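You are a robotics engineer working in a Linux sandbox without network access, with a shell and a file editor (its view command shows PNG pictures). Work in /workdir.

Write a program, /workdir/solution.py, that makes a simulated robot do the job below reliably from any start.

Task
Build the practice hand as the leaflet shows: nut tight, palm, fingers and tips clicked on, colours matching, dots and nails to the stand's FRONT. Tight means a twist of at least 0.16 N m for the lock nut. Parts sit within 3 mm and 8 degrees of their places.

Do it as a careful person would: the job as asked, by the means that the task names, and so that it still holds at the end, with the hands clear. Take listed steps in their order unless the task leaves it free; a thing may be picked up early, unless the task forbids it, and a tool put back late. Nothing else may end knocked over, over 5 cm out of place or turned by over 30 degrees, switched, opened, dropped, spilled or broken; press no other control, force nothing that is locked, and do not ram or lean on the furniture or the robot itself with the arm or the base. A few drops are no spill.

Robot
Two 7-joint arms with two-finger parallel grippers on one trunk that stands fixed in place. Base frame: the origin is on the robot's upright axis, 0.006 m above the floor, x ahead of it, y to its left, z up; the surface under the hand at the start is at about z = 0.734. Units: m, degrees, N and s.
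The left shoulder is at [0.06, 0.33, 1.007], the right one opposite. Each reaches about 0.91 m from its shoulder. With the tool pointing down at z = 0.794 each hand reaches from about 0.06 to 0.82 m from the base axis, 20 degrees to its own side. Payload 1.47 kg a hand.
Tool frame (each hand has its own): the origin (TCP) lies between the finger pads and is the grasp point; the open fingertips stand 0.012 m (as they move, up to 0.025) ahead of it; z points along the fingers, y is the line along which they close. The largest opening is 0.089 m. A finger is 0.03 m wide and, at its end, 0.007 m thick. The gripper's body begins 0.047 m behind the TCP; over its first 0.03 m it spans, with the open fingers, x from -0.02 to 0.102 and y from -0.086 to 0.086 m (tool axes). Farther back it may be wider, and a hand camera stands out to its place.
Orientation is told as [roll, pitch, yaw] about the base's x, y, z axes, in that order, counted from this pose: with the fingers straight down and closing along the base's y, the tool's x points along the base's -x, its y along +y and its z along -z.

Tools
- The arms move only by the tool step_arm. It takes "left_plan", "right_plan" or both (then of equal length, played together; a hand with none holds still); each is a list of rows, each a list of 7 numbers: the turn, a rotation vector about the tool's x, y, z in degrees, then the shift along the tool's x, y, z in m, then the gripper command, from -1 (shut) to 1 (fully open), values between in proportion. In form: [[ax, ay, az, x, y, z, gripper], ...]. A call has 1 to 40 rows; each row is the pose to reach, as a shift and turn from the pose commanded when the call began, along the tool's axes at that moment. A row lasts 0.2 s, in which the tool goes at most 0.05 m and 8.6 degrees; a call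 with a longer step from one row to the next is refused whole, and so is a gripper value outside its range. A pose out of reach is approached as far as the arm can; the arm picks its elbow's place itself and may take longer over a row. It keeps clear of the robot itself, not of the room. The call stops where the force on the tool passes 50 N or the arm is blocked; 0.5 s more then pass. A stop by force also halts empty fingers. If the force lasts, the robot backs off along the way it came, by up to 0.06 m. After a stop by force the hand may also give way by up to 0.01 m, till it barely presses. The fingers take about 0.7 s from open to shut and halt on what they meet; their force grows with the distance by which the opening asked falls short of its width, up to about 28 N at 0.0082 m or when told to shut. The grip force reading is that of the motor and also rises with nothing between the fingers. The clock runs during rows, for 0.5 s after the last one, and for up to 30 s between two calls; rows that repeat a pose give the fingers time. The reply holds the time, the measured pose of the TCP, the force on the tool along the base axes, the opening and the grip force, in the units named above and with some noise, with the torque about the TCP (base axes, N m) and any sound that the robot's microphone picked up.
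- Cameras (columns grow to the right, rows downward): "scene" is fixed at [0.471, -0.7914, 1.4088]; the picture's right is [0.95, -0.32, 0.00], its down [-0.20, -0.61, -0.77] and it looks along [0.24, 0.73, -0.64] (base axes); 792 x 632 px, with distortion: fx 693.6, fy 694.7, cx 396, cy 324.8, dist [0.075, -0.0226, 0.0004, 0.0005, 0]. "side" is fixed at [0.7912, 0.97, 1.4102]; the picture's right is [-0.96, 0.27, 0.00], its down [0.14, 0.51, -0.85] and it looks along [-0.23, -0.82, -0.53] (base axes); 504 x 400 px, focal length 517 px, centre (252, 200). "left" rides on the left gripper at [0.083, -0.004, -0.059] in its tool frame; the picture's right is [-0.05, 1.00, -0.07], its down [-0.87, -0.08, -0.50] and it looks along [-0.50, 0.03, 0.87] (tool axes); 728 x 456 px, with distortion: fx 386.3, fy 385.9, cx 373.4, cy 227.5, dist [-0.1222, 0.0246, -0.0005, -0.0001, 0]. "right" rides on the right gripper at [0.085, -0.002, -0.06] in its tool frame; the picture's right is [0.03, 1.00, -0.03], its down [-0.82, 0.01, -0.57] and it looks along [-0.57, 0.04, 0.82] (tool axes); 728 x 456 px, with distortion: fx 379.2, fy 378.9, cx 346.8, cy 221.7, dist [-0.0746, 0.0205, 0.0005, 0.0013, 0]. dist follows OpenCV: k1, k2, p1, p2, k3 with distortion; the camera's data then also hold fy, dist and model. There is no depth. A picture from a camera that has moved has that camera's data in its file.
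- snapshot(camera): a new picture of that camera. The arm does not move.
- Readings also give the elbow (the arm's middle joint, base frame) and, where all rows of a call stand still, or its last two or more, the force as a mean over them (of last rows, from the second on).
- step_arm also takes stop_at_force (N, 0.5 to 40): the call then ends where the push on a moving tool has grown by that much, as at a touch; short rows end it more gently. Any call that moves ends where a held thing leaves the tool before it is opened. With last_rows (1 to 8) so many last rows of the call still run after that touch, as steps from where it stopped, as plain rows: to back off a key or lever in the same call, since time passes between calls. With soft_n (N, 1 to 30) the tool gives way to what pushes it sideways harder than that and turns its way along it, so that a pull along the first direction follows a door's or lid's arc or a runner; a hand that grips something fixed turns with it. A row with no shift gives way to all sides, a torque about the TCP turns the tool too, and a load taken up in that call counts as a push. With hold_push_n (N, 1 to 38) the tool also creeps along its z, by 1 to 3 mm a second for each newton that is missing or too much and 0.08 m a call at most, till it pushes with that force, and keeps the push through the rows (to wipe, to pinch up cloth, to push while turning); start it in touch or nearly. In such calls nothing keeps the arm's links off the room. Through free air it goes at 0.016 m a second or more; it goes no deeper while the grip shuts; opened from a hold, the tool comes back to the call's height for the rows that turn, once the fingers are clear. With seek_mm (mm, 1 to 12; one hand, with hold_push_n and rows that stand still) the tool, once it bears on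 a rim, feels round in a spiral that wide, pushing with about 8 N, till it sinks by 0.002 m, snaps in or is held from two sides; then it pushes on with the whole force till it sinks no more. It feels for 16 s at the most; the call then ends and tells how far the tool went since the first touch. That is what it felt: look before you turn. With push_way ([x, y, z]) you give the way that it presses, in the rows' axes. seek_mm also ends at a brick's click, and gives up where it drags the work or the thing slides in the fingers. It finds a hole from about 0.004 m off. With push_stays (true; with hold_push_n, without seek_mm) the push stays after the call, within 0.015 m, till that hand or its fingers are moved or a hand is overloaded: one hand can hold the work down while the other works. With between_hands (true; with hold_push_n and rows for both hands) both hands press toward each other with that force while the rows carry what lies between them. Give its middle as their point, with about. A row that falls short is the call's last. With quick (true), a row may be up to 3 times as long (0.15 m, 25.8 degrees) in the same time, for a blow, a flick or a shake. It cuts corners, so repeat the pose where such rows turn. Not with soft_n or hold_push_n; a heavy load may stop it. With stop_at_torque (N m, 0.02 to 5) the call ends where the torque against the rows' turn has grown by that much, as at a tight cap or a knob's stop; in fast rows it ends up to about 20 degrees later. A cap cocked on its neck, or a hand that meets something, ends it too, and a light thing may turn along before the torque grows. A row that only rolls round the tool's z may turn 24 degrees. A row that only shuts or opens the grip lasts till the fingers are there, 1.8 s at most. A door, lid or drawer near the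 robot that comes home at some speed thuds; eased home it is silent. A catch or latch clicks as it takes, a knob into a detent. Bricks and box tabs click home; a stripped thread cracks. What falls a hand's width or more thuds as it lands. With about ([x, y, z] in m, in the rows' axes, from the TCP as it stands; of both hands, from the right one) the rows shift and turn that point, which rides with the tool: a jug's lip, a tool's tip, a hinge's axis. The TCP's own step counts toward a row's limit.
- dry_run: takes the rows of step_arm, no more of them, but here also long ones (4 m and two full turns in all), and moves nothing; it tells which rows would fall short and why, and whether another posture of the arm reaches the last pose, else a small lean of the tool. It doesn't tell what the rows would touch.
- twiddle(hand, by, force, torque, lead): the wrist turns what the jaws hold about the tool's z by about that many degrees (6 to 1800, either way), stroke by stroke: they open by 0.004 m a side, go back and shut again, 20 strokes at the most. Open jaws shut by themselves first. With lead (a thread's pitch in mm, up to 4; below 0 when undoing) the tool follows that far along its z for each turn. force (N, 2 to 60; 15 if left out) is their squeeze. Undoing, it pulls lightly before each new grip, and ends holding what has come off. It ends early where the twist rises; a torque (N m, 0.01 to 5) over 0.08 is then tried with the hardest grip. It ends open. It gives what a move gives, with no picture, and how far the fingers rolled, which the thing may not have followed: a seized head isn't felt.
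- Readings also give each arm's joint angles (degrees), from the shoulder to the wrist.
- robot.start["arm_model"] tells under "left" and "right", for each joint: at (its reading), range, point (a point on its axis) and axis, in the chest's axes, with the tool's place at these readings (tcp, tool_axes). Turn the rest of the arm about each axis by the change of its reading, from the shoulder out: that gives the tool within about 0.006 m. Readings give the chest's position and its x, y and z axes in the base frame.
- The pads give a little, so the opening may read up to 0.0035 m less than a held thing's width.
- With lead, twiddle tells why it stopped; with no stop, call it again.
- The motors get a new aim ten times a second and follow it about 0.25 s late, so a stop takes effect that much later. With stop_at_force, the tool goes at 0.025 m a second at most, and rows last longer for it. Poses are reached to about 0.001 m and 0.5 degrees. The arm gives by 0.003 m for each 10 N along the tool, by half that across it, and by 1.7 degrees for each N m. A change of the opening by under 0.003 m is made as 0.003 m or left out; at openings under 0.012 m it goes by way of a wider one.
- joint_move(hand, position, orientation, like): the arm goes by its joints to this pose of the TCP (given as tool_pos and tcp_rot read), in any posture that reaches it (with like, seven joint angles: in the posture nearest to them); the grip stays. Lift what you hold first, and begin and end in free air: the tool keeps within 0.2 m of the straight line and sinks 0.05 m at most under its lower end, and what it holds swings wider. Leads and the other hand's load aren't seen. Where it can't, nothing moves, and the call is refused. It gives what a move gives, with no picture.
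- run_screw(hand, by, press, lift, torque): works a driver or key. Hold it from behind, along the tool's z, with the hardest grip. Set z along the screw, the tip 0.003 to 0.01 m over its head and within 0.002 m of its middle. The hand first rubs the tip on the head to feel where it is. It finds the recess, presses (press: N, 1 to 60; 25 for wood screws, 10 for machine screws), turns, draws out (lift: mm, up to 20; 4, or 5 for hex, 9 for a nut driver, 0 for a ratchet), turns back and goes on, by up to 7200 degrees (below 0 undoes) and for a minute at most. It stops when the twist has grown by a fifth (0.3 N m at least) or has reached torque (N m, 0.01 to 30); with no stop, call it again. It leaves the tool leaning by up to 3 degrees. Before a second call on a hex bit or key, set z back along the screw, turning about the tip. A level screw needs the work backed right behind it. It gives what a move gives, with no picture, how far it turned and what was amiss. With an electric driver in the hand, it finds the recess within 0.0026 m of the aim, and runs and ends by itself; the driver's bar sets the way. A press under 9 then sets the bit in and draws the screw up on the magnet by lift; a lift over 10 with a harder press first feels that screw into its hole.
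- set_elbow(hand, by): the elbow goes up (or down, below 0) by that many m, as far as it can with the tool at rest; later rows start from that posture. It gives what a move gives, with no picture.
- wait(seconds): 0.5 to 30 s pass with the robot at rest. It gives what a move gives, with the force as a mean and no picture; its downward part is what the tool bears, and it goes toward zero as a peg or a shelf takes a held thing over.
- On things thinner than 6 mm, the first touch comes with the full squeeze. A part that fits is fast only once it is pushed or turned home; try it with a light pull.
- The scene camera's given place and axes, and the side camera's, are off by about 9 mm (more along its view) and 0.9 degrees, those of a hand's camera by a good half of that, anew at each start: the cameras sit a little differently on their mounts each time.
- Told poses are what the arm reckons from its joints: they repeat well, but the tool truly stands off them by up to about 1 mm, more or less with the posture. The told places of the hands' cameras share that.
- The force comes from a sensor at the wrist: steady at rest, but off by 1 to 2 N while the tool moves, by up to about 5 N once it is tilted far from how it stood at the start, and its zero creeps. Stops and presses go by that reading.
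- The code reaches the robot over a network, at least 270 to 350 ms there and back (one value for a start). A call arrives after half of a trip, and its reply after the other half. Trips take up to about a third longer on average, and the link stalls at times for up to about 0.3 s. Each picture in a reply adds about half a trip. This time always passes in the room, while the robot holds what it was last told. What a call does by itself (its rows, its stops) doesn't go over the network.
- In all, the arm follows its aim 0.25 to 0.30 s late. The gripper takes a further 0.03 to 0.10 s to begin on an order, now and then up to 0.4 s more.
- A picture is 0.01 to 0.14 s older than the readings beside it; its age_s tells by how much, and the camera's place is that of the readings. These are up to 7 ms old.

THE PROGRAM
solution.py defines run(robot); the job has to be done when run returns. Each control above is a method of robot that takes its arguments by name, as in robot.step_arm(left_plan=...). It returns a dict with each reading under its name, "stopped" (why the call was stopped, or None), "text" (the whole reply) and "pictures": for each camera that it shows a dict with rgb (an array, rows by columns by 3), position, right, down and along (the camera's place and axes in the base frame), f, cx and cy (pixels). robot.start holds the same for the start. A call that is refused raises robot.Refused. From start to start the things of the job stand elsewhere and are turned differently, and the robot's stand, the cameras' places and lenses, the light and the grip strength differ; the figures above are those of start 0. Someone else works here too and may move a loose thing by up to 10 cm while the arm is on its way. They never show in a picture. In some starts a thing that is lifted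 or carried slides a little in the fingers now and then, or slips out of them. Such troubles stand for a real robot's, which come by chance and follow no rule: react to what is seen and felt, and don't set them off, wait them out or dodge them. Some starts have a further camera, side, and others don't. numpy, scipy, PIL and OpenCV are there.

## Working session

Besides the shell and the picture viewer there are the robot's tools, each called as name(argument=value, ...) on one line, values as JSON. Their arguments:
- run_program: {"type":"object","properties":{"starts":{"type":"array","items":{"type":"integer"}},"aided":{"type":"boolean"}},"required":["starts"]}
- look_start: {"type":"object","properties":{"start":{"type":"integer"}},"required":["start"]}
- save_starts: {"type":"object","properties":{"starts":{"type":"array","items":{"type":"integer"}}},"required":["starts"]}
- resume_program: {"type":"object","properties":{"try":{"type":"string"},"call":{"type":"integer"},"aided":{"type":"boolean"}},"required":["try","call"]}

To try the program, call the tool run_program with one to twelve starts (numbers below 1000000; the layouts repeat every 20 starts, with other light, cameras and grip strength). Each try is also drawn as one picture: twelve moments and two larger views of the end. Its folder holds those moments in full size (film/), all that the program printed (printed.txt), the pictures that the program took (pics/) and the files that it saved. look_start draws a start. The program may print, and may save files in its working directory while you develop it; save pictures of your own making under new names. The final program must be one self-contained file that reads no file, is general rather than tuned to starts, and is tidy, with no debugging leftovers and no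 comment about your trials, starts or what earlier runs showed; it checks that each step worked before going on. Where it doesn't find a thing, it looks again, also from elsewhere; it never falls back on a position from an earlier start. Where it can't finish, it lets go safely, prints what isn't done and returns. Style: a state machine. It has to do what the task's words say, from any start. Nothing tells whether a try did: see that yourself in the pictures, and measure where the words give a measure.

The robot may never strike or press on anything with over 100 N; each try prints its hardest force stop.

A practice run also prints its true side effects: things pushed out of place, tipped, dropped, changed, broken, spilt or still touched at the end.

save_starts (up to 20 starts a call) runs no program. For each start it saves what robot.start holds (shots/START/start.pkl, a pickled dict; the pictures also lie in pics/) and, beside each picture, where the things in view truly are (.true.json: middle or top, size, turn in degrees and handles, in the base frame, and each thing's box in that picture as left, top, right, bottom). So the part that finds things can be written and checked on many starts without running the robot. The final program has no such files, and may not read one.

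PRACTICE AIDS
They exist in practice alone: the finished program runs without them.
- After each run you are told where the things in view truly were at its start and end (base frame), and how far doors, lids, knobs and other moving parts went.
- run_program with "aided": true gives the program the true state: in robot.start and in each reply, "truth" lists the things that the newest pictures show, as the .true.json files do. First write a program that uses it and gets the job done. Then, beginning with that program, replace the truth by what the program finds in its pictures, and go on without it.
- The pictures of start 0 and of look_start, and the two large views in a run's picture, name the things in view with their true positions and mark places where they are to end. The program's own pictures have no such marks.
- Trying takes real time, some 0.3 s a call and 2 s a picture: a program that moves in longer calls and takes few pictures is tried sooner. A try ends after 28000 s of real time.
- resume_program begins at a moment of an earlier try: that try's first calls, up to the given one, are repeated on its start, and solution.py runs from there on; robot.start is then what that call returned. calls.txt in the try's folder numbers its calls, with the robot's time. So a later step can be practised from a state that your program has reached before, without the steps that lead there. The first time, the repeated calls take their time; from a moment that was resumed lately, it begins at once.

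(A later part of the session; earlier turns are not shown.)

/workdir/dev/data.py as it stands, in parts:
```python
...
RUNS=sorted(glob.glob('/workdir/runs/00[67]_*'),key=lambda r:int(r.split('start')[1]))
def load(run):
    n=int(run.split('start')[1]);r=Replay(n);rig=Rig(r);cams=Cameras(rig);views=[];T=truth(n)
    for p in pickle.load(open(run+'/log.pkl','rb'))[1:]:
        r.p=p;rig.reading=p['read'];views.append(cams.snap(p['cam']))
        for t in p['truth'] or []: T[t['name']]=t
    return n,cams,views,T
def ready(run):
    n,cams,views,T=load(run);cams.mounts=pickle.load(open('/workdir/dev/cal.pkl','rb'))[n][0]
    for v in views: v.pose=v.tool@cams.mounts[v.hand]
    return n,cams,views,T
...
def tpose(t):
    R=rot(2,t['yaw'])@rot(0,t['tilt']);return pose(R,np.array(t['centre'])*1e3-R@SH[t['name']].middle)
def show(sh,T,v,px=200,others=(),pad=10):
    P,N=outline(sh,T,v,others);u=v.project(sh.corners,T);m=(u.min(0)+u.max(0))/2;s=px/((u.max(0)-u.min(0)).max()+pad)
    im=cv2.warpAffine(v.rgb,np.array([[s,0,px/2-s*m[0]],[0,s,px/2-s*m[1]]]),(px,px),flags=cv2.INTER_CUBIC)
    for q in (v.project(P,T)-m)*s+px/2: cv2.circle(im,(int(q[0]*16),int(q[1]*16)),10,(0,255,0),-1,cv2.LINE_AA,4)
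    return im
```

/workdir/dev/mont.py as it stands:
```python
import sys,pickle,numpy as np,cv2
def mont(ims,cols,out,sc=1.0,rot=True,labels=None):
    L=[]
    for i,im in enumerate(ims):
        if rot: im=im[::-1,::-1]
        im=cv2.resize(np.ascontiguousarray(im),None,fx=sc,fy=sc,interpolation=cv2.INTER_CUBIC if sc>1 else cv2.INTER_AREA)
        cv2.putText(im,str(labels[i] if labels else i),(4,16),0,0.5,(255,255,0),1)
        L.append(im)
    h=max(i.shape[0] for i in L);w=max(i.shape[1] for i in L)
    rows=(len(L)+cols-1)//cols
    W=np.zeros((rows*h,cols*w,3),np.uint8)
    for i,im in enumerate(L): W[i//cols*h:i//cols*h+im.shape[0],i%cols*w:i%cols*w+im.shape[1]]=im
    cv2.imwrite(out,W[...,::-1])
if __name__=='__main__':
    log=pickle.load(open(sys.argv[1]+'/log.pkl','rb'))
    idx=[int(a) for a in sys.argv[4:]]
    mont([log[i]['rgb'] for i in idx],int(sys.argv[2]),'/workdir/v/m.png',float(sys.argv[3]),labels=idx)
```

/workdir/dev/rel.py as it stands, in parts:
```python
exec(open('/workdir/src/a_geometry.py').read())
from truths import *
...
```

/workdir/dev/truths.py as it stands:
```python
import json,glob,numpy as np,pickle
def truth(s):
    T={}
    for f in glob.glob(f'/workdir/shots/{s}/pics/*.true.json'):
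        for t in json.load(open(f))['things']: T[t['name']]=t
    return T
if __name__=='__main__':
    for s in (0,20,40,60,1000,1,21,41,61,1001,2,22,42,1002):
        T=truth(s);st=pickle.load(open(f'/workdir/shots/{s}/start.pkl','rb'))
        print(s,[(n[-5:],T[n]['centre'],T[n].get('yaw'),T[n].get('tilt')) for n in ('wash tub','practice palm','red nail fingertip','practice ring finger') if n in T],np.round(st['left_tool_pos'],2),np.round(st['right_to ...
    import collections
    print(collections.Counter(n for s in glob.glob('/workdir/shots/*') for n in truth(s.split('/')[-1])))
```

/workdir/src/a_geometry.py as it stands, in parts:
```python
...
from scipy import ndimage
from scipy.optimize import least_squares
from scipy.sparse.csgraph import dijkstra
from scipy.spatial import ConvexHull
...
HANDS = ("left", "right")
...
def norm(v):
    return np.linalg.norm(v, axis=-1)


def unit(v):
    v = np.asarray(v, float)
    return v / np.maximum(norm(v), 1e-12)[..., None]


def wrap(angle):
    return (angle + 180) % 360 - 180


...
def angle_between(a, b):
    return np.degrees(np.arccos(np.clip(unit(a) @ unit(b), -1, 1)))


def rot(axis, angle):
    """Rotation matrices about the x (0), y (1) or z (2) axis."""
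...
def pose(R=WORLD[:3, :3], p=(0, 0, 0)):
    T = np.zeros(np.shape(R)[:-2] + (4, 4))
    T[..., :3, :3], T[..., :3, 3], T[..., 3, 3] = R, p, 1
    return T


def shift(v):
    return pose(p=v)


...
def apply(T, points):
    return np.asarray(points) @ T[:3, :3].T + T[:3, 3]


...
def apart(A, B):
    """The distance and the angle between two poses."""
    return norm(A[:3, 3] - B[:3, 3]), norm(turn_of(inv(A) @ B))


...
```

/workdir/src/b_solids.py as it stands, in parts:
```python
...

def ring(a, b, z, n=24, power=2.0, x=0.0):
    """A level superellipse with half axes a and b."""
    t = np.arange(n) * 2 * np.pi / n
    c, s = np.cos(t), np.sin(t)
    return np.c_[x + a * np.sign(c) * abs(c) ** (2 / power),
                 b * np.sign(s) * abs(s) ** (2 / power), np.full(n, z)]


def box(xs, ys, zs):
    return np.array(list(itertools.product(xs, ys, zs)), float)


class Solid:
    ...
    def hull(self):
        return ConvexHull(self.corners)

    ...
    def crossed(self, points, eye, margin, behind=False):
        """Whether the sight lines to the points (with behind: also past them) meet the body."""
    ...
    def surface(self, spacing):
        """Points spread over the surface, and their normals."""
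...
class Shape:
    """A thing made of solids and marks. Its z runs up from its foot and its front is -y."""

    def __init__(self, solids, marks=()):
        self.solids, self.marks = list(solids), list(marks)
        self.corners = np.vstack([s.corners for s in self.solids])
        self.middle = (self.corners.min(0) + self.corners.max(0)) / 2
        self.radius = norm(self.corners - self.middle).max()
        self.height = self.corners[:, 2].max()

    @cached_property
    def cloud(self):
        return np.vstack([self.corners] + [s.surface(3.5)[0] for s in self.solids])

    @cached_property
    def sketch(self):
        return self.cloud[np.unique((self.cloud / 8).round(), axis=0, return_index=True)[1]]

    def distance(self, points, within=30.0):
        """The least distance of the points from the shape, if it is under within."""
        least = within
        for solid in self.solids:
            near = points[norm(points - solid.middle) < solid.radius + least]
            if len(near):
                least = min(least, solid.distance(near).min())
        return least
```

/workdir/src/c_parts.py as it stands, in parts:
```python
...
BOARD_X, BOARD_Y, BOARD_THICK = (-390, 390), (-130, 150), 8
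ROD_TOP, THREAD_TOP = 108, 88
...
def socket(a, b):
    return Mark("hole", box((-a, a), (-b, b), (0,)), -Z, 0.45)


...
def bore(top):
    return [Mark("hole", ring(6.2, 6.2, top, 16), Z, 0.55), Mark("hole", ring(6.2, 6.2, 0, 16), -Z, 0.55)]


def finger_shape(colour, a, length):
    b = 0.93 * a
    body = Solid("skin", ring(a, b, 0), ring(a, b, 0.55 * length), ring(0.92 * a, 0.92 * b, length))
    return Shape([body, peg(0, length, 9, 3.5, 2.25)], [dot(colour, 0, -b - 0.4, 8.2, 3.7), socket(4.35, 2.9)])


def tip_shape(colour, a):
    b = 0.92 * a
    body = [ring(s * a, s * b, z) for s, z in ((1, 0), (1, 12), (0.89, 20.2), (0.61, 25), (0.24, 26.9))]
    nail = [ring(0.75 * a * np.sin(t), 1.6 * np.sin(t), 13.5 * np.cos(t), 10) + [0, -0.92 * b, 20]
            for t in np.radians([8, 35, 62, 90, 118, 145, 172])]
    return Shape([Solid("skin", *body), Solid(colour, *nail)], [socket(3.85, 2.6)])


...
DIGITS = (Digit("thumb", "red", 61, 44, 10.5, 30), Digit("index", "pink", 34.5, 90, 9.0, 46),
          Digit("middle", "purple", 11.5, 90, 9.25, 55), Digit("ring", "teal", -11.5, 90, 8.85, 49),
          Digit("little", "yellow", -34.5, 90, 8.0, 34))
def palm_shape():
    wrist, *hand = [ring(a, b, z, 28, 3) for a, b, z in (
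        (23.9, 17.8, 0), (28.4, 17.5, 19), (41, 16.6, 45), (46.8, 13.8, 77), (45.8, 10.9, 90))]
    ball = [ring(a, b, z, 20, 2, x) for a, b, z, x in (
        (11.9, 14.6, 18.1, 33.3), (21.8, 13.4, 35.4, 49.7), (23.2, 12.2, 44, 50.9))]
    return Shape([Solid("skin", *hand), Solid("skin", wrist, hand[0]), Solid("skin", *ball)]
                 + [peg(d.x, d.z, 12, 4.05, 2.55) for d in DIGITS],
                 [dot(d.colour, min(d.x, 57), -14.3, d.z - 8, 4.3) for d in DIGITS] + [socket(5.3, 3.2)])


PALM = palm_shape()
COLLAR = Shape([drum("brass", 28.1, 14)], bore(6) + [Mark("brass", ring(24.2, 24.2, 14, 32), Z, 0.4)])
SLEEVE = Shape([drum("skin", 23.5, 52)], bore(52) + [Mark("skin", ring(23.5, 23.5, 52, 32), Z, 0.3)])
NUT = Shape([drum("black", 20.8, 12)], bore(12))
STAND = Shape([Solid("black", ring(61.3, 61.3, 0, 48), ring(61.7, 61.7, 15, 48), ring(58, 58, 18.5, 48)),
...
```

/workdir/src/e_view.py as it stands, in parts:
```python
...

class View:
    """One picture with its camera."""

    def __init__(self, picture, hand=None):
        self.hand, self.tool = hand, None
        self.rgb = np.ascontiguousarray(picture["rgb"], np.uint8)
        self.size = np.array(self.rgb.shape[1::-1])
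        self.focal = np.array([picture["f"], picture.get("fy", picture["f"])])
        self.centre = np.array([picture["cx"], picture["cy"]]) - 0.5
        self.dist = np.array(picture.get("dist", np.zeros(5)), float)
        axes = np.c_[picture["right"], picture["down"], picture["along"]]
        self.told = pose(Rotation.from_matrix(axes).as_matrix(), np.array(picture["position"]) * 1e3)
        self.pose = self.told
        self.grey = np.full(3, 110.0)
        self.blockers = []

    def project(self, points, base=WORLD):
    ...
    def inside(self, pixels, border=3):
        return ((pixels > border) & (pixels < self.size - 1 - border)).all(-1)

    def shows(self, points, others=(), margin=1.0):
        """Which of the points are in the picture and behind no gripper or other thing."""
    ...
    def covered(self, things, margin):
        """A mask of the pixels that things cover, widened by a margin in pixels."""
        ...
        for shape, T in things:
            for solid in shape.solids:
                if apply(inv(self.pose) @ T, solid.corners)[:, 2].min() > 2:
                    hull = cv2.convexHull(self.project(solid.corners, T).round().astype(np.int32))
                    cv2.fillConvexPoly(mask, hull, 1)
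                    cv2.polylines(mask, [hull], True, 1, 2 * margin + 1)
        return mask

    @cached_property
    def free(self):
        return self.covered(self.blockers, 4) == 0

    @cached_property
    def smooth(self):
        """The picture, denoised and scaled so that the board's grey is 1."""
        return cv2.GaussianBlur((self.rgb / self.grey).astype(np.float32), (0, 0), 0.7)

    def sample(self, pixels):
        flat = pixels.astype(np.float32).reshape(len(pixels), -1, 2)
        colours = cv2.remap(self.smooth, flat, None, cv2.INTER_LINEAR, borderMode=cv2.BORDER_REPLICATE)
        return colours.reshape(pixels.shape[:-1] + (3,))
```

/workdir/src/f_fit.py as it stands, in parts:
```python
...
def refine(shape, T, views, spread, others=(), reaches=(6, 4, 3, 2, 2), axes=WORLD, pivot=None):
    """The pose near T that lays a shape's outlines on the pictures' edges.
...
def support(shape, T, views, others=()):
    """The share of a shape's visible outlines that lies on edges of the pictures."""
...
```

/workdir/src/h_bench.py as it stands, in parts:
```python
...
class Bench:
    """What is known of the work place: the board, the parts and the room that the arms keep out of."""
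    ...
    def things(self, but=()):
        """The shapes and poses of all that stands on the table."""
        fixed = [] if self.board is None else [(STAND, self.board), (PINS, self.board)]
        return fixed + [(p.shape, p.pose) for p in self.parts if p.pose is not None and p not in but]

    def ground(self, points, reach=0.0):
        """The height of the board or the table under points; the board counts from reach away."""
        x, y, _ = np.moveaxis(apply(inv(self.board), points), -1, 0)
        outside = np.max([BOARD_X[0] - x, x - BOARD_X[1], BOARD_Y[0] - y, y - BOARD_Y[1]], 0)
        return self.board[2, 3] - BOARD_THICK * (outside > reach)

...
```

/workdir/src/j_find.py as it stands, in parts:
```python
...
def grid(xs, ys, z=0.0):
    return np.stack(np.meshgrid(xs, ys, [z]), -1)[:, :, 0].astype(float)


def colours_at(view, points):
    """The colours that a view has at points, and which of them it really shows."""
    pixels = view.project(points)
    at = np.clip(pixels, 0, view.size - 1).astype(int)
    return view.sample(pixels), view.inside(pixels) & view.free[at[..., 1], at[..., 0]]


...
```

View /workdir/v/m.png

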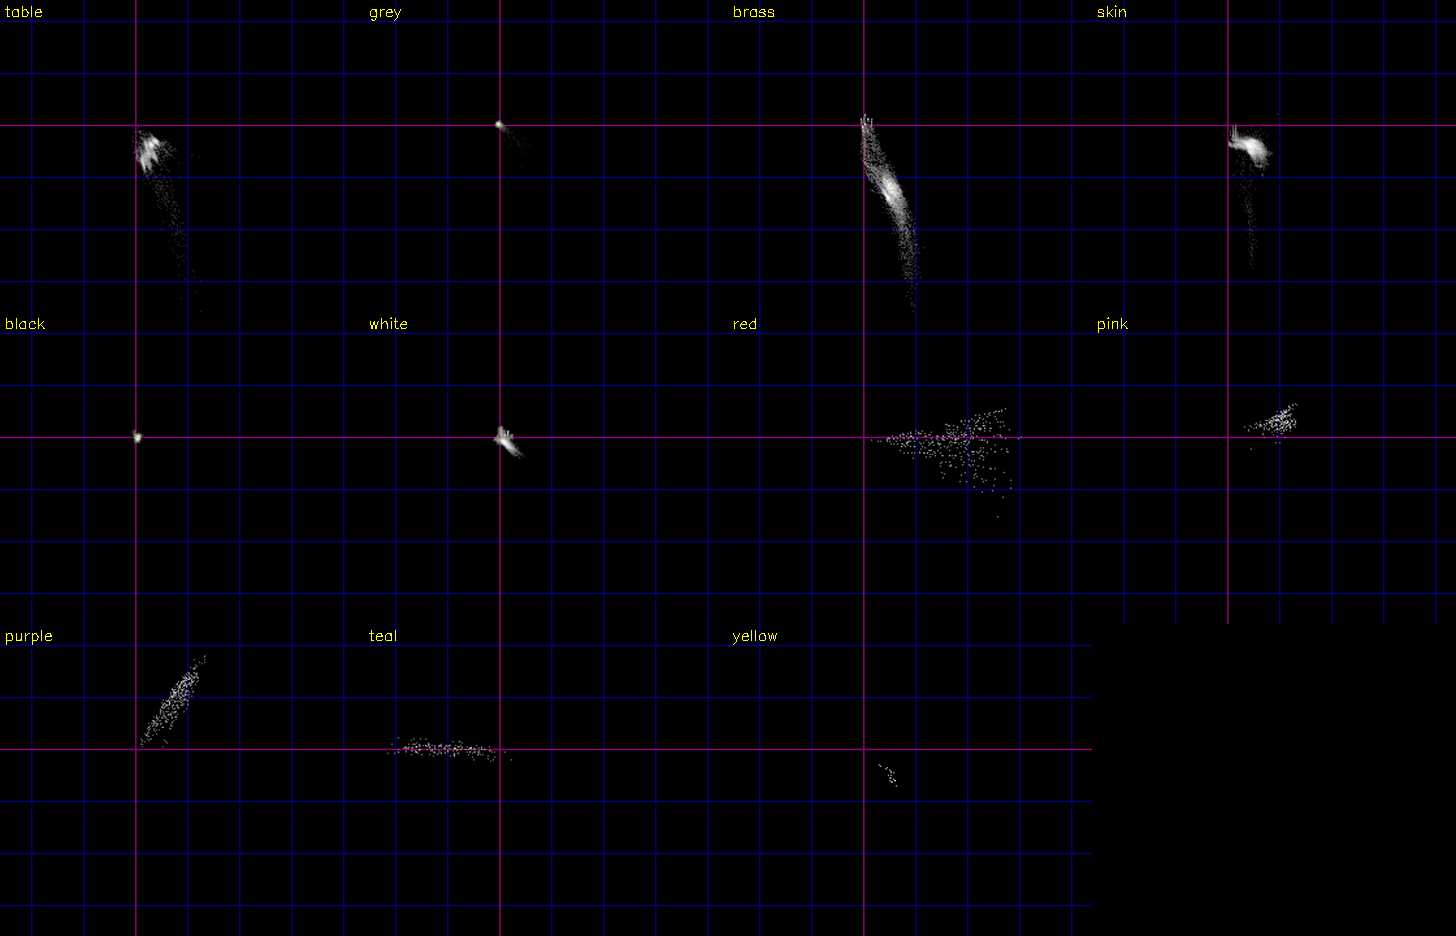

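```bash
cd /workdir && python - <<'E'
s=open('/workdir/src/b_solids.py').read()
s=s.replace("""    def distance(self, points, within""","""    @cached_property
    def spots(self):
        \"\"\"Surface samples by colour: points, normals scaled by area, and from which BEARINGS each is seen.\"\"\"
        samples = {}
        for solid in self.solids:
            spacing = np.sqrt(solid.hull.area / 90) + 0.6
            points, normals = solid.surface(spacing)
            bare = np.ones(len(points), bool)
            for mark in self.marks:
                if mark.colour != solid.colour:
                    bare &= norm(points - mark.middle) > norm(mark.corners - mark.middle).mean() + 0.8
            samples.setdefault(solid.colour, []).append(np.c_[points, normals * spacing ** 2][bare])
        for mark in self.marks:
            if all(mark.colour != solid.colour for solid in self.solids):
                points = np.r_[[mark.middle], mark.middle + 0.55 * (mark.corners - mark.middle)]
                area = 2.8 * norm(mark.corners - mark.middle).mean() ** 2 / len(points)
                samples.setdefault(mark.colour, []).append(np.c_[points, np.tile(mark.normal * area, (len(points), 1))])
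        spots = {}
        for colour, rows in samples.items():
            points, normals = np.hsplit(np.vstack(rows), 2)
            raised = points + unit(normals) * (1.0 if colour != "hole" else 9.0)
            hidden = [np.any([s.crossed(raised, 1e3 * way, 0) for s in self.solids], 0) for way in BEARINGS]
            spots[colour] = points, normals, ~np.array(hidden)
        return spots

    def distance(self, points, within""")
s=s.replace("""def ring(a, b""","""BEARINGS = rot(2, np.arange(120) * 137.508) @ rot(1, np.degrees(np.arccos(np.linspace(-0.992, 0.992, 120)))) @ Z


def ring(a, b""")
s=s.replace('''    """A thing made of solids and marks. Its z runs up from its foot and its front is -y."""

    def __init__(self, solids, marks=()):
        self.solids, self.marks = list(solids), list(marks)''','''    """A thing made of solids and marks. Its z runs up from its foot and its front is -y.

    rests lists how it can lie, each as a tilt onto its front after a roll about its own z.
    """

    def __init__(self, solids, marks=(), rests=((0, 0),), keyed=True):
        self.solids, self.marks, self.rests, self.keyed = list(solids), list(marks), rests, keyed''')
open('/workdir/src/b_solids.py','w').write(s)
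s=open('/workdir/src/c_parts.py').read()
s=s.replace("socket(4.35, 2.9)])","socket(4.35, 2.9)],\n                 rests=[(0, 0)] + [(90, roll) for roll in range(0, 360, 90)])")
s=s.replace("[socket(3.85, 2.6)])","[socket(3.85, 2.6)],\n                 rests=[(0, 0), (87, 0)] + [(94, roll) for roll in (70, 135, 180, 225, 290)])")
s=s.replace("[socket(5.3, 3.2)])","[socket(5.3, 3.2)],\n                 rests=[(0, 0), (93, 0), (93, 180)])")
s=s.replace('''ring(24.2, 24.2, 14, 32), Z, 0.4)])''','''ring(24.2, 24.2, 14, 32), Z, 0.4)],
               rests=[(0, 0), (180, 0)], keyed=False)''')
s=s.replace('''ring(23.5, 23.5, 52, 32), Z, 0.3)])''','''ring(23.5, 23.5, 52, 32), Z, 0.3)],
               rests=[(0, 0), (90, 0)], keyed=False)''')
s=s.replace("bore(12))","bore(12), keyed=False)")
s=s.rstrip()+'''


@dataclass(eq=False)
class Part:
    """A part of the kit: where it is, and its seat on its parent (on the stand, if it has none)."""
    name: str
    shape: Shape
    seat: np.ndarray
    travel: float
    parent: "Part" = None
    pose: np.ndarray = None
    fitted: bool = False

    @property
    def centre(self):
        return apply(self.pose, self.shape.middle)


def make_kit():
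    """The parts in the leaflet's order. A part's travel is how far it slides on from the first touch."""
    rings = [Part(name, shape, shift(z * Z), ROD_TOP - z)
             for name, shape, z in (("collar", COLLAR, 18.5), ("sleeve", SLEEVE, 24.5), ("nut", NUT, 76.5))]
    palm = Part("palm", PALM, shift(90 * Z), ROD_TOP - 90)
    fingers = [Part(f"{d.name} finger", finger_shape(d.colour, d.half_width, d.length), shift([d.x, 0, d.z]), 12, palm)
               for d in DIGITS]
    tips = [Part(f"{d.name} tip", tip_shape(d.colour, 0.92 * d.half_width), shift(d.length * Z), 9, finger)
            for d, finger in zip(DIGITS, fingers)]
    return rings + [palm] + fingers + tips


'''
open('/workdir/src/c_parts.py','w').write(s)
s=open('/workdir/src/e_view.py').read()
s=s.replace('''class View:''','''# Each colour's ranges of hue, saturation and lightness, reckoned from the board's grey.
COLOURS = {"skin": ((-64, -24), (0.17, 0.5), (-0.4, 2)), "brass": ((-95, -60), (0.45, 3), (-0.9, 2)),
           "black": ((-180, 180), (-1, 0.08), (-4, -0.33)), "white": ((-180, 180), (-1, 0.14), (0.2, 2)),
           "steel": ((-180, 180), (-1, 0.1), (-4, 2)), "hole": ((-180, 180), (-1, 3), (-4, -0.3)),
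           "red": ((-22, 8), (0.55, 3), (-0.9, 0.25)), "pink": ((3, 26), (0.3, 0.75), (0.0, 2)),
           "purple": ((38, 70), (0.2, 3), (-1.2, 0.5)), "teal": ((155, 215), (0.12, 3), (-1.2, 0.6)),
           "yellow": ((-95, -66), (0.42, 3), (-0.5, 2))}


def within(value, low, high, soft):
    """1 inside a range, falling to 0 over soft beyond it."""
    return np.clip(1 + np.minimum(value - low, high - value) / soft, 0, 1)


class View:''')
s=s.replace("        self.blockers = []\n","        self.blockers, self.maps = [], {}\n")
s=s.rstrip()+'''

    @cached_property
    def tones(self):
        """Each pixel's redness, blueness and lightness, as logarithms."""
        red, green, blue = cv2.split(np.log(self.smooth + np.float32(0.05)))
        return cv2.merge([red - green, blue - green, np.maximum(red, np.maximum(green, blue))])

    def likeness(self, colour):
        """How well each pixel matches a colour, from 0 to 1."""
        if colour not in self.maps:
            (hue_low, hue_high), saturations, lightnesses = COLOURS[colour]
            redness, blueness, lightness = cv2.split(self.tones)
            saturation, hue = cv2.cartToPolar(redness, blueness, angleInDegrees=True)
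            middle = (hue_low + hue_high) / 2
            self.maps[colour] = (within(middle + wrap(hue - middle), hue_low, hue_high, 10)
                                 * within(saturation, *saturations, max(0.06, 0.3 * saturations[0]))
                                 * within(lightness, *lightnesses, 0.2)).astype(np.float16)
        return self.maps[colour]


'''
open('/workdir/src/e_view.py','w').write(s)
E
cat > src/k_parts_find.py <<'E'
# ---------------------------------------------------------------- finding the parts

WORK_X, WORK_Y = (-440, 510), (-185, 215)
GOOD_FIT = 0.3
STRESS = {"skin": 1, "brass": 1, "black": 1, "white": 1.5, "hole": 1.5}


def balance(views, board):
    """The board's grey as one camera sees it."""
    places = apply(board, grid(range(-370, 371, 10), range(-115, 136, 10)))
    return np.median(np.vstack([np.multiply(colours[shown], view.grey) for view in views
                                for colours, shown in [colours_at(view, places)]]), 0)


def plainness(view, board):
    """How much each pixel looks like the bare board or table that lies behind it, from 0 to 1."""
    if "plain" not in view.maps:
        around = apply(board, np.r_[box(range(-400, 480, 8), (-160, -150, 170, 185), (-8,)), box((410, 440, 470), range(-150, 180, 8), (-8,))])
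        colours, shown = colours_at(view, around)
        red, green, blue = np.log(np.median(colours[shown], 0) + 0.05) if shown.sum() > 8 else np.zeros(3)
        on_board = np.zeros(view.rgb.shape[:2], np.uint8)
        pixels = view.project(grid(np.linspace(*BOARD_X, 40), np.linspace(*BOARD_Y, 15)), board)
        for cell in np.stack([pixels[:-1, :-1], pixels[1:, :-1], pixels[1:, 1:], pixels[:-1, 1:]], 2).reshape(-1, 4, 2):
            if view.inside(cell, -150).all():
                cv2.fillConvexPoly(on_board, cell.astype(np.int32), 1)
        table = within(norm(view.tones[..., :2] - [red - green, blue - green]), 0, 0.07, 0.06)
        grey = within(norm(view.tones[..., :2]), 0, 0.04, 0.05) * within(view.tones[..., 2], -0.2, 0.15, 0.15)
        view.maps["plain"] = np.where(cv2.erode(on_board, None), grey, np.maximum(table, grey)).astype(np.float16)
    return view.maps["plain"]


def spot_pixels(shape, colour, poses, view):
    """Where a shape's spots of one colour show in a view for each pose, and the area that each shows."""
    points, normals, seen = shape.spots[colour]
    R, p = poses[:, :3, :3], poses[:, None, :3, 3]
    eye = unit(((view.pose[:3, 3] - p) @ R)[:, 0] - shape.middle)
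    areas = np.maximum(eye @ normals.T - 0.15 * norm(normals), 0) * seen[(eye @ BEARINGS.T).argmax(1)]
    return view.project(points @ R.transpose(0, 2, 1) + p), areas


def agreement(shape, T, views, others=()):
    """For each colour of a shape: the area that the views show in this colour, and the area that they should."""
    tally = {colour: np.zeros(2) for colour in shape.spots}
    for view, colour in itertools.product(views, shape.spots):
        (pixels,), (areas,) = spot_pixels(shape, colour, T[None], view)
        shown = view.shows(apply(T, shape.spots[colour][0]), others)
        u, v = pixels[shown].round().astype(int).T
        areas = areas[shown] * (view.focal[0] / norm(T[:3, 3] - view.pose[:3, 3])) ** 2
        tally[colour] += areas @ view.likeness(colour)[v, u], areas.sum()
    return tally


def quality(shape, T, views, others=()):
    """How well a shape in a pose matches the edges and the colours of the views, from 0 to 1."""
    right, due = np.array(list(agreement(shape, T, views, others).values())).T
    weight = due / (due + 0.04 * due.sum() + 1)
    return support(shape, T, views, others) * (weight @ (right / (due + 1))) / (weight.sum() + 1e-6)


def views_of(views, point, most=5):
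    """The nearest of the views that show a point."""
    shown = [view for view in views if view.shows(point[None], margin=3)[0] and view.inside(view.project(point), 12)]
    return sorted(shown, key=lambda view: norm(view.pose[:3, 3] - point))[:most]


class Finder:
    """Looks for parts that rest on the board or the table, in a set of views."""

    def __init__(self, bench, views):
        self.bench, self.views = bench, views
        self.things, self.maps = [], {}

    def evidence(self, view, colour):
        """What each pixel says for (up to 1) or against (down to -1) something new of a colour."""
        if (view, colour) not in self.maps:
            like, plain = view.likeness(colour).astype(np.float32), plainness(view, self.bench.board).astype(np.float32)
            evidence = like * (1 - 0.95 * plain) - (1 - like) * (0.4 + 0.4 * plain)
            evidence[view.covered(self.things, 1) > 0] = -0.05
            evidence[~view.free] = evidence[[0, -1]] = evidence[:, [0, -1]] = 0
            self.maps[view, colour] = evidence
        return self.maps[view, colour]

    def lookup(self, view, colour, pixels):
        u, v = (np.clip(pixels[..., k] + 0.5, 0, view.size[k] - 1).astype(np.int32) for k in (0, 1))
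        return self.evidence(view, colour)[v, u]

    def clues(self, colour, heights, blur, most):
        """The places on the ground over which the views agree on seeing a colour."""
        places = apply(self.bench.board, grid(np.arange(*WORK_X, 2), np.arange(*WORK_Y, 2)))
        places[..., 2] = self.bench.ground(places)
        merit = np.full(places.shape[:2], -1.0)
        for height in heights:
            total, count = 0, 0.7
            for view in self.views:
                said = self.lookup(view, colour, view.project(places + height * Z))
                weight = (said != 0) * np.minimum((350 / norm(places - view.pose[:3, 3])) ** 3, 1.5)
                total, count = total + weight * np.maximum(said, -0.15), count + weight
            merit = np.maximum(merit, ndimage.gaussian_filter(total / count, blur / 2))
        peaks = (merit == ndimage.maximum_filter(merit, 11 + int(blur))) & (merit > 0.06)
        return list(places[peaks][np.argsort(-merit[peaks])[:most]])

    def guesses(self, shape, place):
        """Resting poses near a place with their merits, the best of each kind of pose first."""
        yaws = np.arange(0, 360, 15)
        turns = np.vstack([rot(2, yaws if shape.keyed or tilt == 90 else [0]) @ rot(0, tilt) @ rot(2, roll)
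                           for tilt, roll in shape.rests])
        poses = pose(turns, place - turns @ shape.middle * [1, 1, 0] - (turns[:, 2] @ shape.corners.T).min(1)[:, None] * Z)
        steps = grid(*[np.linspace(-1, 1, 9)] * 2).reshape(-1, 3)
        steps = steps[norm(steps) < 1.1] * (9 + 0.25 * shape.radius)
        merit, views = np.zeros((len(poses), len(steps))), views_of(self.views, place + 10 * Z, 4)
        for view, colour in itertools.product(views, shape.spots):
            pixels, areas = spot_pixels(shape, colour, poses, view)
            which, spot = np.nonzero(areas)
            moves = (view.project(place + steps + 10 * Z) - view.project(place + 10 * Z)).astype(np.float32)
            said = self.lookup(view, colour, pixels[which, spot, None].astype(np.float32) + moves)
            shares = csr_matrix((areas[which, spot], (which, np.arange(len(which)))), (len(poses), len(which)))
            merit += STRESS.get(colour, 4) * (shares @ said) / len(views)
        poses[:, :3, 3] += steps[merit.argmax(1)]
        merit, found = merit.max(1), []
        for k in np.argsort(-merit)[:40]:
            if len(found) < 4 and merit[k] > merit.max() - 0.06 * shape.radius ** 2 and all(apart(poses[k], T)[1] > 25 for _, T in found):
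                found.append((merit[k], poses[k]))
        return found

    def polish(self, shape, T):
        """A guess fitted to the edges, and its quality."""
        views = views_of(self.views, apply(T, shape.middle))
        T = refine(shape, T, views, (7, 7, 12, 4, 4, 3), self.things, (3 + shape.radius // 10, 4, 3, 2))
        return quality(shape, T, views, self.things), T

    def places_for(self, parts):
        shape = parts[0].shape
        if shape.radius > 38 or not shape.keyed:
            return self.clues(shape.solids[0].colour, (10,) if shape.height < 20 else (20, 40), 12, 4)
        places = self.clues("skin", (9,), 4, len(parts) + 4)
        for part in parts:
            for solid in part.shape.solids:
                if solid.colour not in STRESS:
                    places += [p for p in self.clues(solid.colour, (3, 9, 15), 1.5, 2)
                               if all(norm(p - known) > 17 for known in places)]
        return places

    def assign(self, parts):
        """Gives each of some similar parts the pose that suits it best, no two in one place."""
        self.things, self.maps = self.bench.things(), {}
        heaps, table = [], {}
        for place in self.places_for(parts):
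            guesses = [self.guesses(part.shape, place) for part in parts]
            top = max(found[0][0] for found in guesses)
            for row, (part, found) in enumerate(zip(parts, guesses)):
                for merit, guess in found:
                    if merit < max(0.8 * top - 25, -25):
                        continue
                    fit, T = self.polish(part.shape, guess)
                    centre = apply(T, part.shape.middle)[:2]
                    heap = next((k for k, known in enumerate(heaps) if norm(known - centre) < 15), len(heaps))
                    if fit > table.get((row, heap), (GOOD_FIT,))[0]:
                        heaps[heap:heap + 1], table[row, heap] = [centre], (fit, T)
        fits = np.array([[table.get((row, heap), (0,))[0] for heap in range(len(heaps))] for row in range(len(parts))])
        for row, heap in zip(*linear_sum_assignment(-fits ** 2)):
            if fits[row, heap]:
                parts[row].pose = table[row, heap][1]
        return fits

    def find(self, parts):
        """Finds what it can of the parts, the large ones first."""
        for shape in (PALM, SLEEVE, COLLAR, NUT):
            for part in parts:
                if part.shape is shape:
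                    self.assign([part])
        small = [part for part in parts if part.parent]
        if small:
            self.fits = self.assign(small)


E
python - <<'E'
s=open('/workdir/src/a_geometry.py').read()
s=s.replace("import least_squares\n","import least_squares, linear_sum_assignment\nfrom scipy.sparse import csr_matrix\n")
open('/workdir/src/a_geometry.py','w').write(s)
E
cat >> dev/data.py <<'E'
NAMES={'collar':'wrist collar','sleeve':'wrist sleeve','nut':'lock nut','palm':'practice palm'}
for d in DIGITS:
    NAMES[d.name+' finger']='practice thumb' if d.name=='thumb' else f'practice {d.name} finger';NAMES[d.name+' tip']=f'{d.colour} nail fingertip'
def balanced(run):
    n,cams,views,T=ready(run);B=pickle.load(open('/workdir/dev/boards.pkl','rb'))[n]
    for h in HANDS:
        vs=[v for v in views if v.hand==h];g=balance(vs,B)
        for v in vs: v.grey=g;del v.smooth
    return n,cams,views,T,B
E
cat > dev/t5.py <<'E'
from data import *
kit=make_kit();out={}
for run in RUNS:
    if len(sys.argv)>1 and run.split('start')[1] not in sys.argv[1:]: continue
    n,cams,views,T,B=balanced(run)
    for p in kit: p.pose=None
    bench=Bench(kit);bench.board=B;t=time.time();F=Finder(bench,views);F.find(kit);s=''
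    for p in kit:
        tt=T[NAMES[p.name]]
        if p.pose is None: s+=f' [{p.name} MISSING]';continue
        e=norm(p.centre-np.array(tt['centre'])*1e3);a=angle_between(p.pose[:3,2],tpose(tt)[:3,2]) if p.shape.keyed else abs(angle_between(p.pose[:3,2],Z)-tt['tilt'])
        q=quality(p.shape,p.pose,views_of(views,p.centre),bench.things([p]))
        s+=f' {q:.2f}' if e<2.5 else f' [{p.name} {q:.2f} e{e:.0f} a{a:.0f}]'
    print(n,round(time.time()-t),'s',s,flush=True)
    pickle.dump([p.pose for p in kit],open(f'found{n}.pkl','wb'))
E
cd dev; export OMP_NUM_THREADS=1; python t5.py 2 3 26 & python t5.py 14 17 20; wait
```

```text
2 22 s  0.59 [sleeve MISSING] 0.64 [palm MISSING] 0.63 0.77 0.76 0.79 0.73 0.55 0.62 0.60 0.62 0.53
14 22 s  0.41 [sleeve MISSING] 0.61 0.73 0.75 0.73 0.80 0.77 [little finger MISSING] 0.72 0.79 0.55 0.63 0.70
17 20 s  0.53 0.88 0.61 0.74 0.74 0.83 0.76 0.73 0.77 0.65 0.62 0.58 0.70 [little tip 0.39 e7 a15]
3 23 s  0.45 0.80 0.65 0.74 0.56 0.67 0.67 0.67 [little finger MISSING] [thumb tip 0.67 e3 a1] [index tip 0.57 e3 a3] 0.62 [ring tip 0.50 e3 a10] 0.33
20 20 s  0.67 [sleeve MISSING] 0.71 0.77 0.64 0.76 0.80 [ring finger MISSING] 0.72 0.73 0.72 0.62 0.76 0.62
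26 21 s  0.37 0.94 0.79 0.79 0.77 0.73 0.70 0.65 0.66 0.45 0.82 0.68 0.45 0.65
```

```bash
cd /workdir/dev && cat > t6.py <<'E'
from data import *
kit=make_kit();ims=[];lab=[]
for arg in sys.argv[1:]:
    s,name=arg.split(':');run=[r for r in RUNS if r.split('start')[1]==s][0]
    n,cams,views,T,B=balanced(run)
    for p,P in zip(kit,pickle.load(open(f'found{n}.pkl','rb'))): p.pose=P
    p=[p for p in kit if p.name==name][0];bench=Bench(kit);bench.board=B;F=Finder(bench,views)
    grp=[q for q in kit if q.parent] if p.parent else [p];found=p.pose
    F.things=bench.things(grp+[q for q in kit if q.parent]);tt=T[NAMES[name]];c=np.array(tt['centre'])*1e3
    pl=F.places_for(grp);d=[norm((x-c)[:2]) for x in pl];print(arg,tt['tilt'],len(pl),np.sort(d)[:3],np.argmin(d))
    for m,G in F.guesses(p.shape,pl[np.argmin(d)]):
        q,P=F.polish(p.shape,G);print('   ',round(m),apply(G,p.shape.middle)-c,round(angle_between(G[:3,2],Z)),'->',apply(P,p.shape.middle)-c,round(q,2))
    q,P=F.polish(p.shape,tpose(tt) if found is None else found);vs=views_of(views,c);print('  true',q,support(p.shape,P,vs,F.things),agreement(p.shape,P,vs,F.things))
    ims+=[show(p.shape,P,v,180,F.things,20) for v in (vs*2)[:5]];lab+=[arg]*5
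mont(ims,10,'../v/m.png',1,False,lab)
E
python t6.py 2:sleeve 2:palm 14:sleeve 20:sleeve "14:little finger" "3:little finger" "20:ring finger" "17:little tip" "3:little tip" "3:thumb tip" 26:collar "26:thumb tip"
```

```text
2:sleeve 0 4 [  8.46  78.62 368.81] 1
    1512 [-3.77  6.82 -1.82] 90 -> [-0.97  7.03 -5.46] 0.1
  true 0.43280938731786717 0.5002857455654972 {'skin': array([5579.37, 6321.42]), 'hole': array([146.69, 177.04])}
2:palm 0 4 [ 11.53  68.82 367.92] 0
    2449 [ 26.33  11.5  -34.06] 93 -> [ 30.49  12.79 -35.31] 0.07
    2320 [ 19.55  18.28 -34.06] 93 -> [ 24.44  19.36 -37.36] 0.06
    2319 [ 19.55   4.72 -34.06] 93 -> [ 21.76   3.33 -30.85] 0.08
    2318 [ 26.33  11.5  -34.06] 93 -> [ 27.54  10.38 -36.98] 0.07
  true 0.7613664827699326 0.8436337160402075 {'skin': array([11135.8 , 11554.62]), 'white': array([826.14, 970.78]), 'red': array([34.95, 39.43]), 'pink': array([37.97, 39.43]), 'purple': array([30.63, 39.43]), 'teal': array([31.21, 38.32]), 'yellow': array([32.03, 38.32]), 'hole': array([0., 0.])}
14:sleeve 0 4 [ 12.13  66.95 467.23] 2
    854 [ 0.12 -6.43 -1.79] 90 -> [ 0.75 -3.52 -3.75] 0.15
    819 [-8.76 -1.99 -1.79] 90 -> [-9.24  2.27  0.14] 0.17
    809 [ 0.12 -1.99 -1.79] 90 -> [-0.73 -2.41 -4.48] 0.17
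    794 [-4.32 -6.43 -1.79] 90 -> [-3.15 -3.52  1.28] 0.14
  true 0.8088040303319357 0.8104814548253613 {'skin': array([8107.14, 8107.14]), 'hole': array([327.94, 328.87])}
20:sleeve 10 4 [ 11.93 481.06 546.56] 1
    935 [ 2.54 -5.41 -6.63] 90 -> [ 1.56 -3.91 -8.77] 0.24
    920 [ 2.54  7.91 -6.63] 90 -> [ 3.56  5.93 -7.73] 0.15
    896 [ 2.54 -0.97 -6.63] 90 -> [ 0.68  1.54 -4.58] 0.25
  true 0.1461391749925305 0.19838189571568146 {'skin': array([3341.73, 3409.22]), 'hole': array([ 43.41, 152.25])}
14:little finger 0 18 [ 2.14 32.44 47.57] 7
    242 [  0.66   2.03 -13.29] 90 -> [ -0.64   2.05 -12.35] 0.13
    232 [ 0.66 -1.65  0.21] 0 -> [-0.24  0.22  0.41] 0.68
    230 [  0.66   2.03 -13.29] 90 -> [ -0.3    2.13 -12.31] 0.1
    229 [  0.66  -1.65 -13.85] 90 -> [ -0.15   1.63 -13.17] 0.12
  true 0.6921529232615558 0.7967291023980033 {'skin': array([1065.93, 1146.89]), 'white': array([169.25, 218.5 ]), 'yellow': array([23.23, 23.76]), 'hole': array([0., 0.])}
3:little finger 0 20 [  2.62  37.2  105.42] 5
    206 [ 1.07 -0.16 -0.34] 0 -> [-0.22 -1.21  1.86] 0.66
    198 [ 1.07 -0.16 -0.34] 0 -> [-0.2  -1.08  1.92] 0.51
    196 [ 1.07 -0.16 -0.34] 0 -> [-0.26 -1.21  1.96] 0.66
    196 [ 1.07 -0.16 -0.34] 0 -> [-0.2  -1.13  1.89] 0.51
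  true 0.6525808121771606 0.7333095594517918 {'skin': array([1056.67, 1113.49]), 'white': array([165.26, 203.56]), 'yellow': array([24.33, 25.48]), 'hole': array([0., 0.])}
20:ring finger 0 20 [ 7.02 40.58 51.77] 10
    468 [ 19.35 -13.62 -20.9 ] 90 -> [ 20.73 -15.09 -19.51] 0.15
    454 [ 19.35 -13.62 -20.28] 90 -> [ 20.86 -15.71 -19.19] 0.14
  true 0.6955017589792646 0.8230694283853988 {'skin': array([1730.51, 1801.7 ]), 'white': array([153.89, 216.17]), 'teal': array([11.85, 14.39]), 'hole': array([0., 0.])}
17:little tip 98 18 [ 13.96  17.53 110.1 ] 9
    482 [ 5.37 -0.68 -0.05] 94 -> [7.39 0.59 2.77] 0.22
  true 0.40170979261537665 0.5013824318777685 {'skin': array([1094.83, 1249.47]), 'yellow': array([590.25, 619.71]), 'hole': array([ 0.  , 26.11])}
3:little tip 94 20 [  9.48  13.34 248.18] 19
    271 [-0.15 -3.72 -0.6 ] 87 -> [-1.67 -0.61 -0.92] 0.33
  true 0.32088332622322996 0.542589393578344 {'skin': array([596.87, 728.39]), 'yellow': array([ 67.08, 148.62]), 'hole': array([ 5.92, 19.1 ])}
3:thumb tip 87 20 [ 3.28 16.84 66.2 ] 0
    556 [-3.64  0.22 -0.49] 87 -> [-2.37  0.92 -0.05] 0.67
  true 0.6669338480886094 0.7882702415128499 {'skin': array([1826.02, 1839.4 ]), 'red': array([214.71, 296.12]), 'hole': array([ 6.12, 11.81])}
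26:collar 0 1 [14.42] 0
    1118 [ 6.11 -1.73 -8.43] 180 -> [ 0.4   0.46 -0.99] 0.3
    1083 [ 6.11 -1.73 -8.43] 0 -> [ 0.25  0.41 -0.87] 0.37
  true 0.37060999676950235 0.5840582782008561 {'brass': array([3247.35, 5748.07]), 'hole': array([180.95, 233.95])}
26:thumb tip 99 19 [ 8.23 69.52 87.04] 7
    248 [-1.59 -0.42 -0.22] 94 -> [-1.1  -0.06 -0.85] 0.45
  true 0.45841783983715734 0.6538191520883115 {'skin': array([1017.9 , 1228.31]), 'red': array([364.25, 640.86]), 'hole': array([0., 0.])}
```

View /workdir/v/m.png

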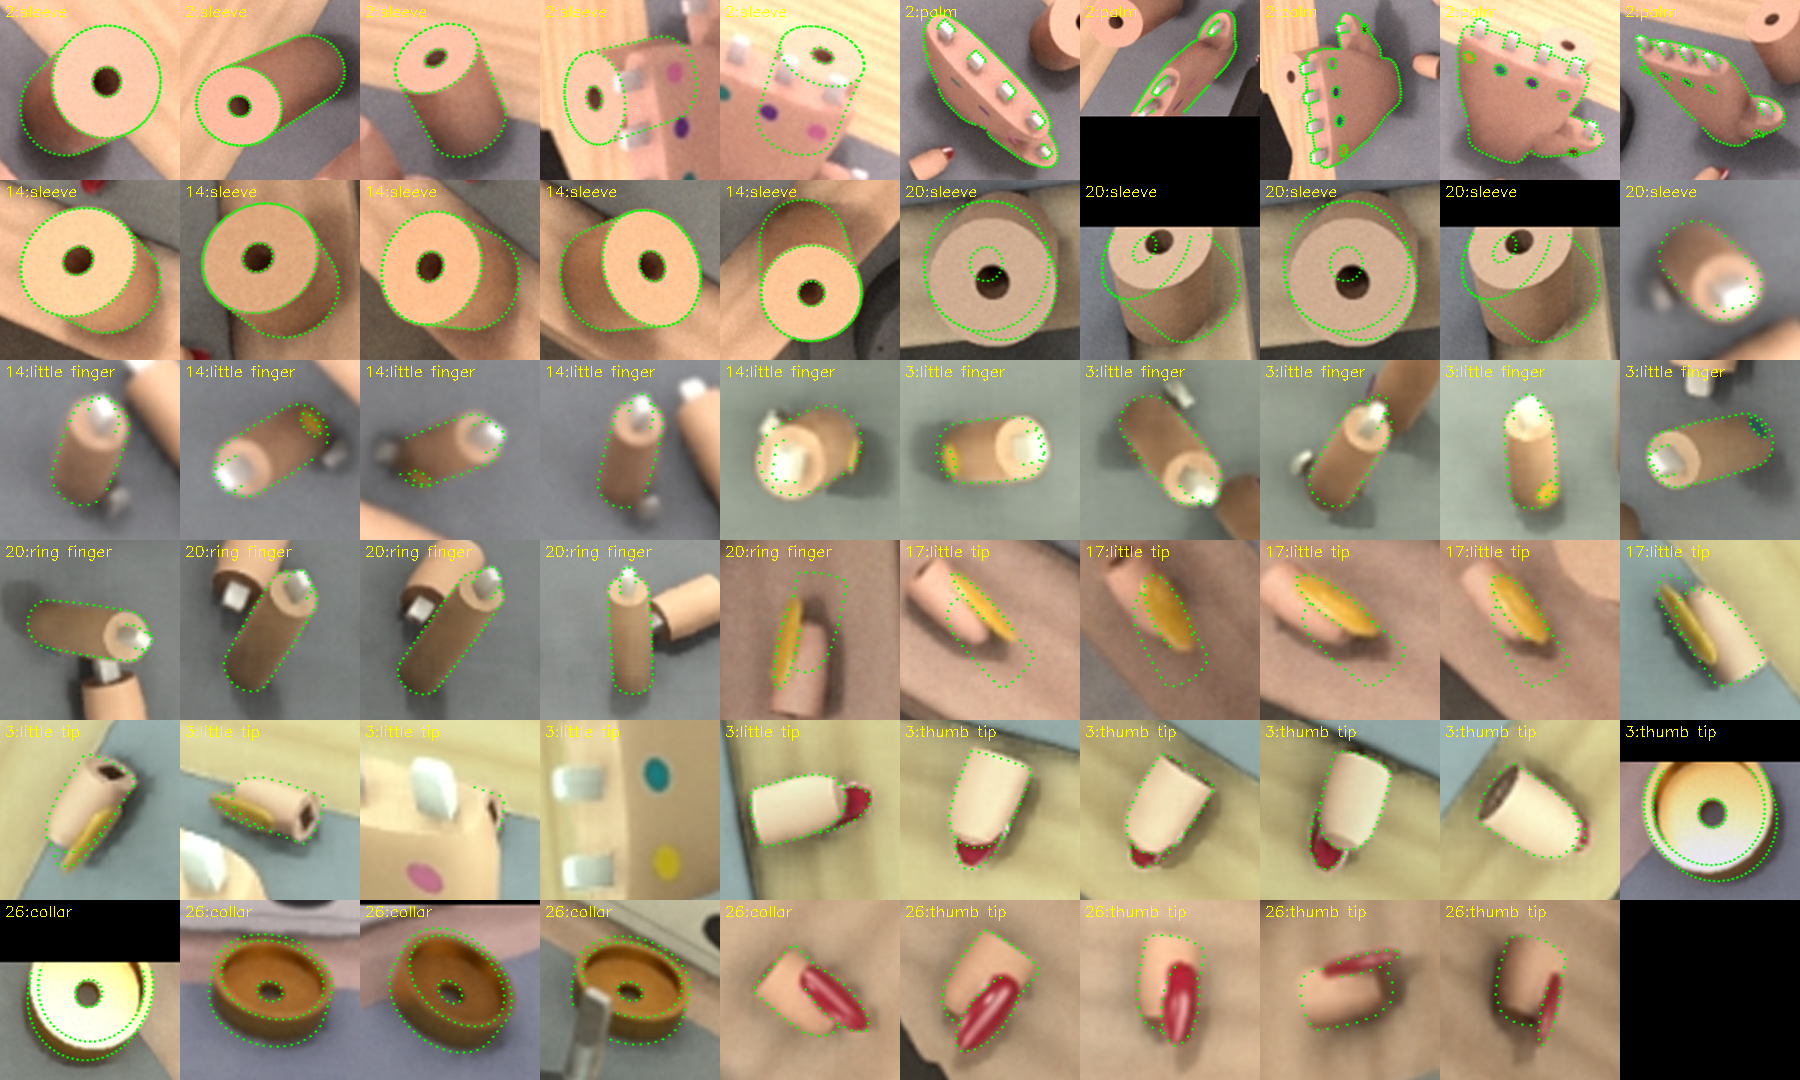

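```bash
cd /workdir && python - <<'E'
s=open('/workdir/src/k_parts_find.py').read()
s=s.replace('''        table = within(norm(view.tones[..., :2] - [red - green, blue - green]), 0, 0.07, 0.06)
''','''        table = (within(norm(view.tones[..., :2] - [red - green, blue - green]), 0, 0.04, 0.08)
                 * within(view.tones[..., 2] - red, -9, 0.1, 0.25))
''')
s=s.replace('''        """Resting poses near a place with their merits, the best of each kind of pose first."""''','''        """Unlike resting poses near a place, each with the area that speaks for it and that area's share."""''')
s=s.replace('''        merit, views = np.zeros((len(poses), len(steps))), views_of(self.views, place + 10 * Z, 4)
''','''        merit, ideal = np.zeros((len(poses), len(steps))), np.ones(len(poses))
        views = views_of(self.views, place + 10 * Z, 4)
''')
s=s.replace('''            merit += STRESS.get(colour, 4) * (shares @ said) / len(views)
''','''            merit += STRESS.get(colour, 4) / len(views) * (shares @ said)
            ideal += STRESS.get(colour, 4) / len(views) * (shares @ (said[:, len(steps) // 2] != 0))
''')
a=s.index("        merit, found = merit.max(1), []");b=s.index("    def polish")
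s=s[:a]+'''        merit, kept = merit.max(1), []
        share = merit / ideal
        for k in np.argsort(-merit / np.sqrt(ideal)):
            if all(poses[k, :3, 2] @ poses[j, :3, 2] < (0.3 if share.max() > 0.5 else 0.8) for j in kept):
                kept.append(k)
        return [(merit[k], share[k], poses[k]) for k in kept]

'''+s[b:]
s=s.replace('''            top = max(found[0][0] for found in guesses)
''','''            top_merit, top_share = np.max([guess[:2] for found in guesses for guess in found], 0)
''')
s=s.replace('''                for merit, guess in found:
                    if merit < max(0.8 * top - 25, -25):
''','''                for merit, share, guess in found:
                    if merit < 0.4 * top_merit or share < max(0.72 * top_share - 0.05, 0.03):
''')
s=s.replace('''        T = refine(shape, T, views, (7, 7, 12, 4, 4, 3), self.things, (3 + shape.radius // 10, 4, 3, 2))
        return quality(shape, T, views, self.things), T
''','''        spread, reach = (7, 7, 12, 4, 4, 3), 2 + shape.radius // 6
        T = refine(shape, T, views[:3], spread, self.things, (reach, 1 + reach // 2))
        if quality(shape, T, views[:3], self.things) < 0.5 * GOOD_FIT:
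            return 0, T
        T = refine(shape, T, views, spread, self.things, (4, 3, 2))
        return quality(shape, T, views, self.things), T
''')
s=s.replace("if shape.radius > 38 or not shape.keyed:","if parts[0].parent is None:")
open('/workdir/src/k_parts_find.py','w').write(s)
E
cd dev; export OMP_NUM_THREADS=1; python t5.py 2 3 26 4 5 7 8 21 & python t5.py 14 17 20 9 10 11 12; wait
```

```text
9 22 s  0.44 0.87 0.55 0.66 0.76 [index finger 0.78 e3 a2] 0.71 0.79 0.70 0.59 0.63 0.60 0.58 0.71
2 22 s  0.59 0.48 0.64 [palm 0.45 e27 a0] 0.63 0.76 0.66 0.80 0.72 0.56 0.62 0.59 0.62 0.73
10 19 s  0.42 0.88 0.70 0.80 0.62 0.58 0.63 0.61 0.50 0.67 0.77 0.65 0.65 0.73
3 22 s  0.48 0.80 0.65 0.74 0.56 0.65 0.60 0.66 0.65 [thumb tip 0.67 e3 a1] [index tip 0.59 e4 a3] 0.60 [ring tip 0.59 e5 a2] 0.32
11 18 s  0.44 0.86 0.82 0.83 0.67 0.81 0.72 0.83 0.74 0.66 0.60 0.75 0.43 0.70
4 18 s  0.46 0.65 0.87 0.63 0.76 0.85 0.67 0.76 0.75 0.69 0.70 0.76 0.70 0.74
12 22 s  0.44 0.89 0.73 0.79 0.77 0.78 0.84 0.66 0.79 0.52 0.69 0.49 0.57 0.70
5 21 s  0.61 0.58 0.88 [palm 0.54 e27 a0] 0.65 0.72 [middle finger 0.42 e7 a1] 0.82 0.67 0.62 0.59 0.59 0.48 0.63
14 21 s  0.51 0.81 0.61 0.73 0.75 [index finger 0.77 e43 a0] 0.64 [ring finger 0.52 e151 a89] 0.68 0.71 0.79 0.55 0.63 0.70
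7 21 s  0.53 [sleeve 0.54 e3 a1] 0.78 [palm 0.55 e3 a2] 0.61 0.84 0.73 0.63 0.74 [thumb tip 0.42 e4 a16] [index tip 0.33 e7 a4] [middle tip 0.44 e5 a2] [ring tip 0.51 e4 a0] [little tip 0.36 e9 a88]
8 20 s  0.66 0.89 0.80 0.80 0.71 0.72 0.80 0.64 0.57 0.76 0.80 0.58 0.56 0.72
17 21 s  0.52 0.88 0.61 0.74 0.73 0.84 0.76 0.73 0.76 0.65 0.62 0.57 0.70 0.65
21 20 s  0.67 0.78 0.84 0.76 0.80 0.78 0.74 0.72 0.68 0.64 0.69 0.66 0.60 0.69
20 23 s  0.68 [sleeve 0.59 e7 a4] 0.71 0.77 0.76 0.76 0.73 0.64 0.65 0.73 0.72 0.66 0.76 0.61
26 21 s  0.36 0.94 0.79 0.79 0.76 0.72 0.67 0.63 0.66 0.45 0.82 0.69 0.46 0.68
```

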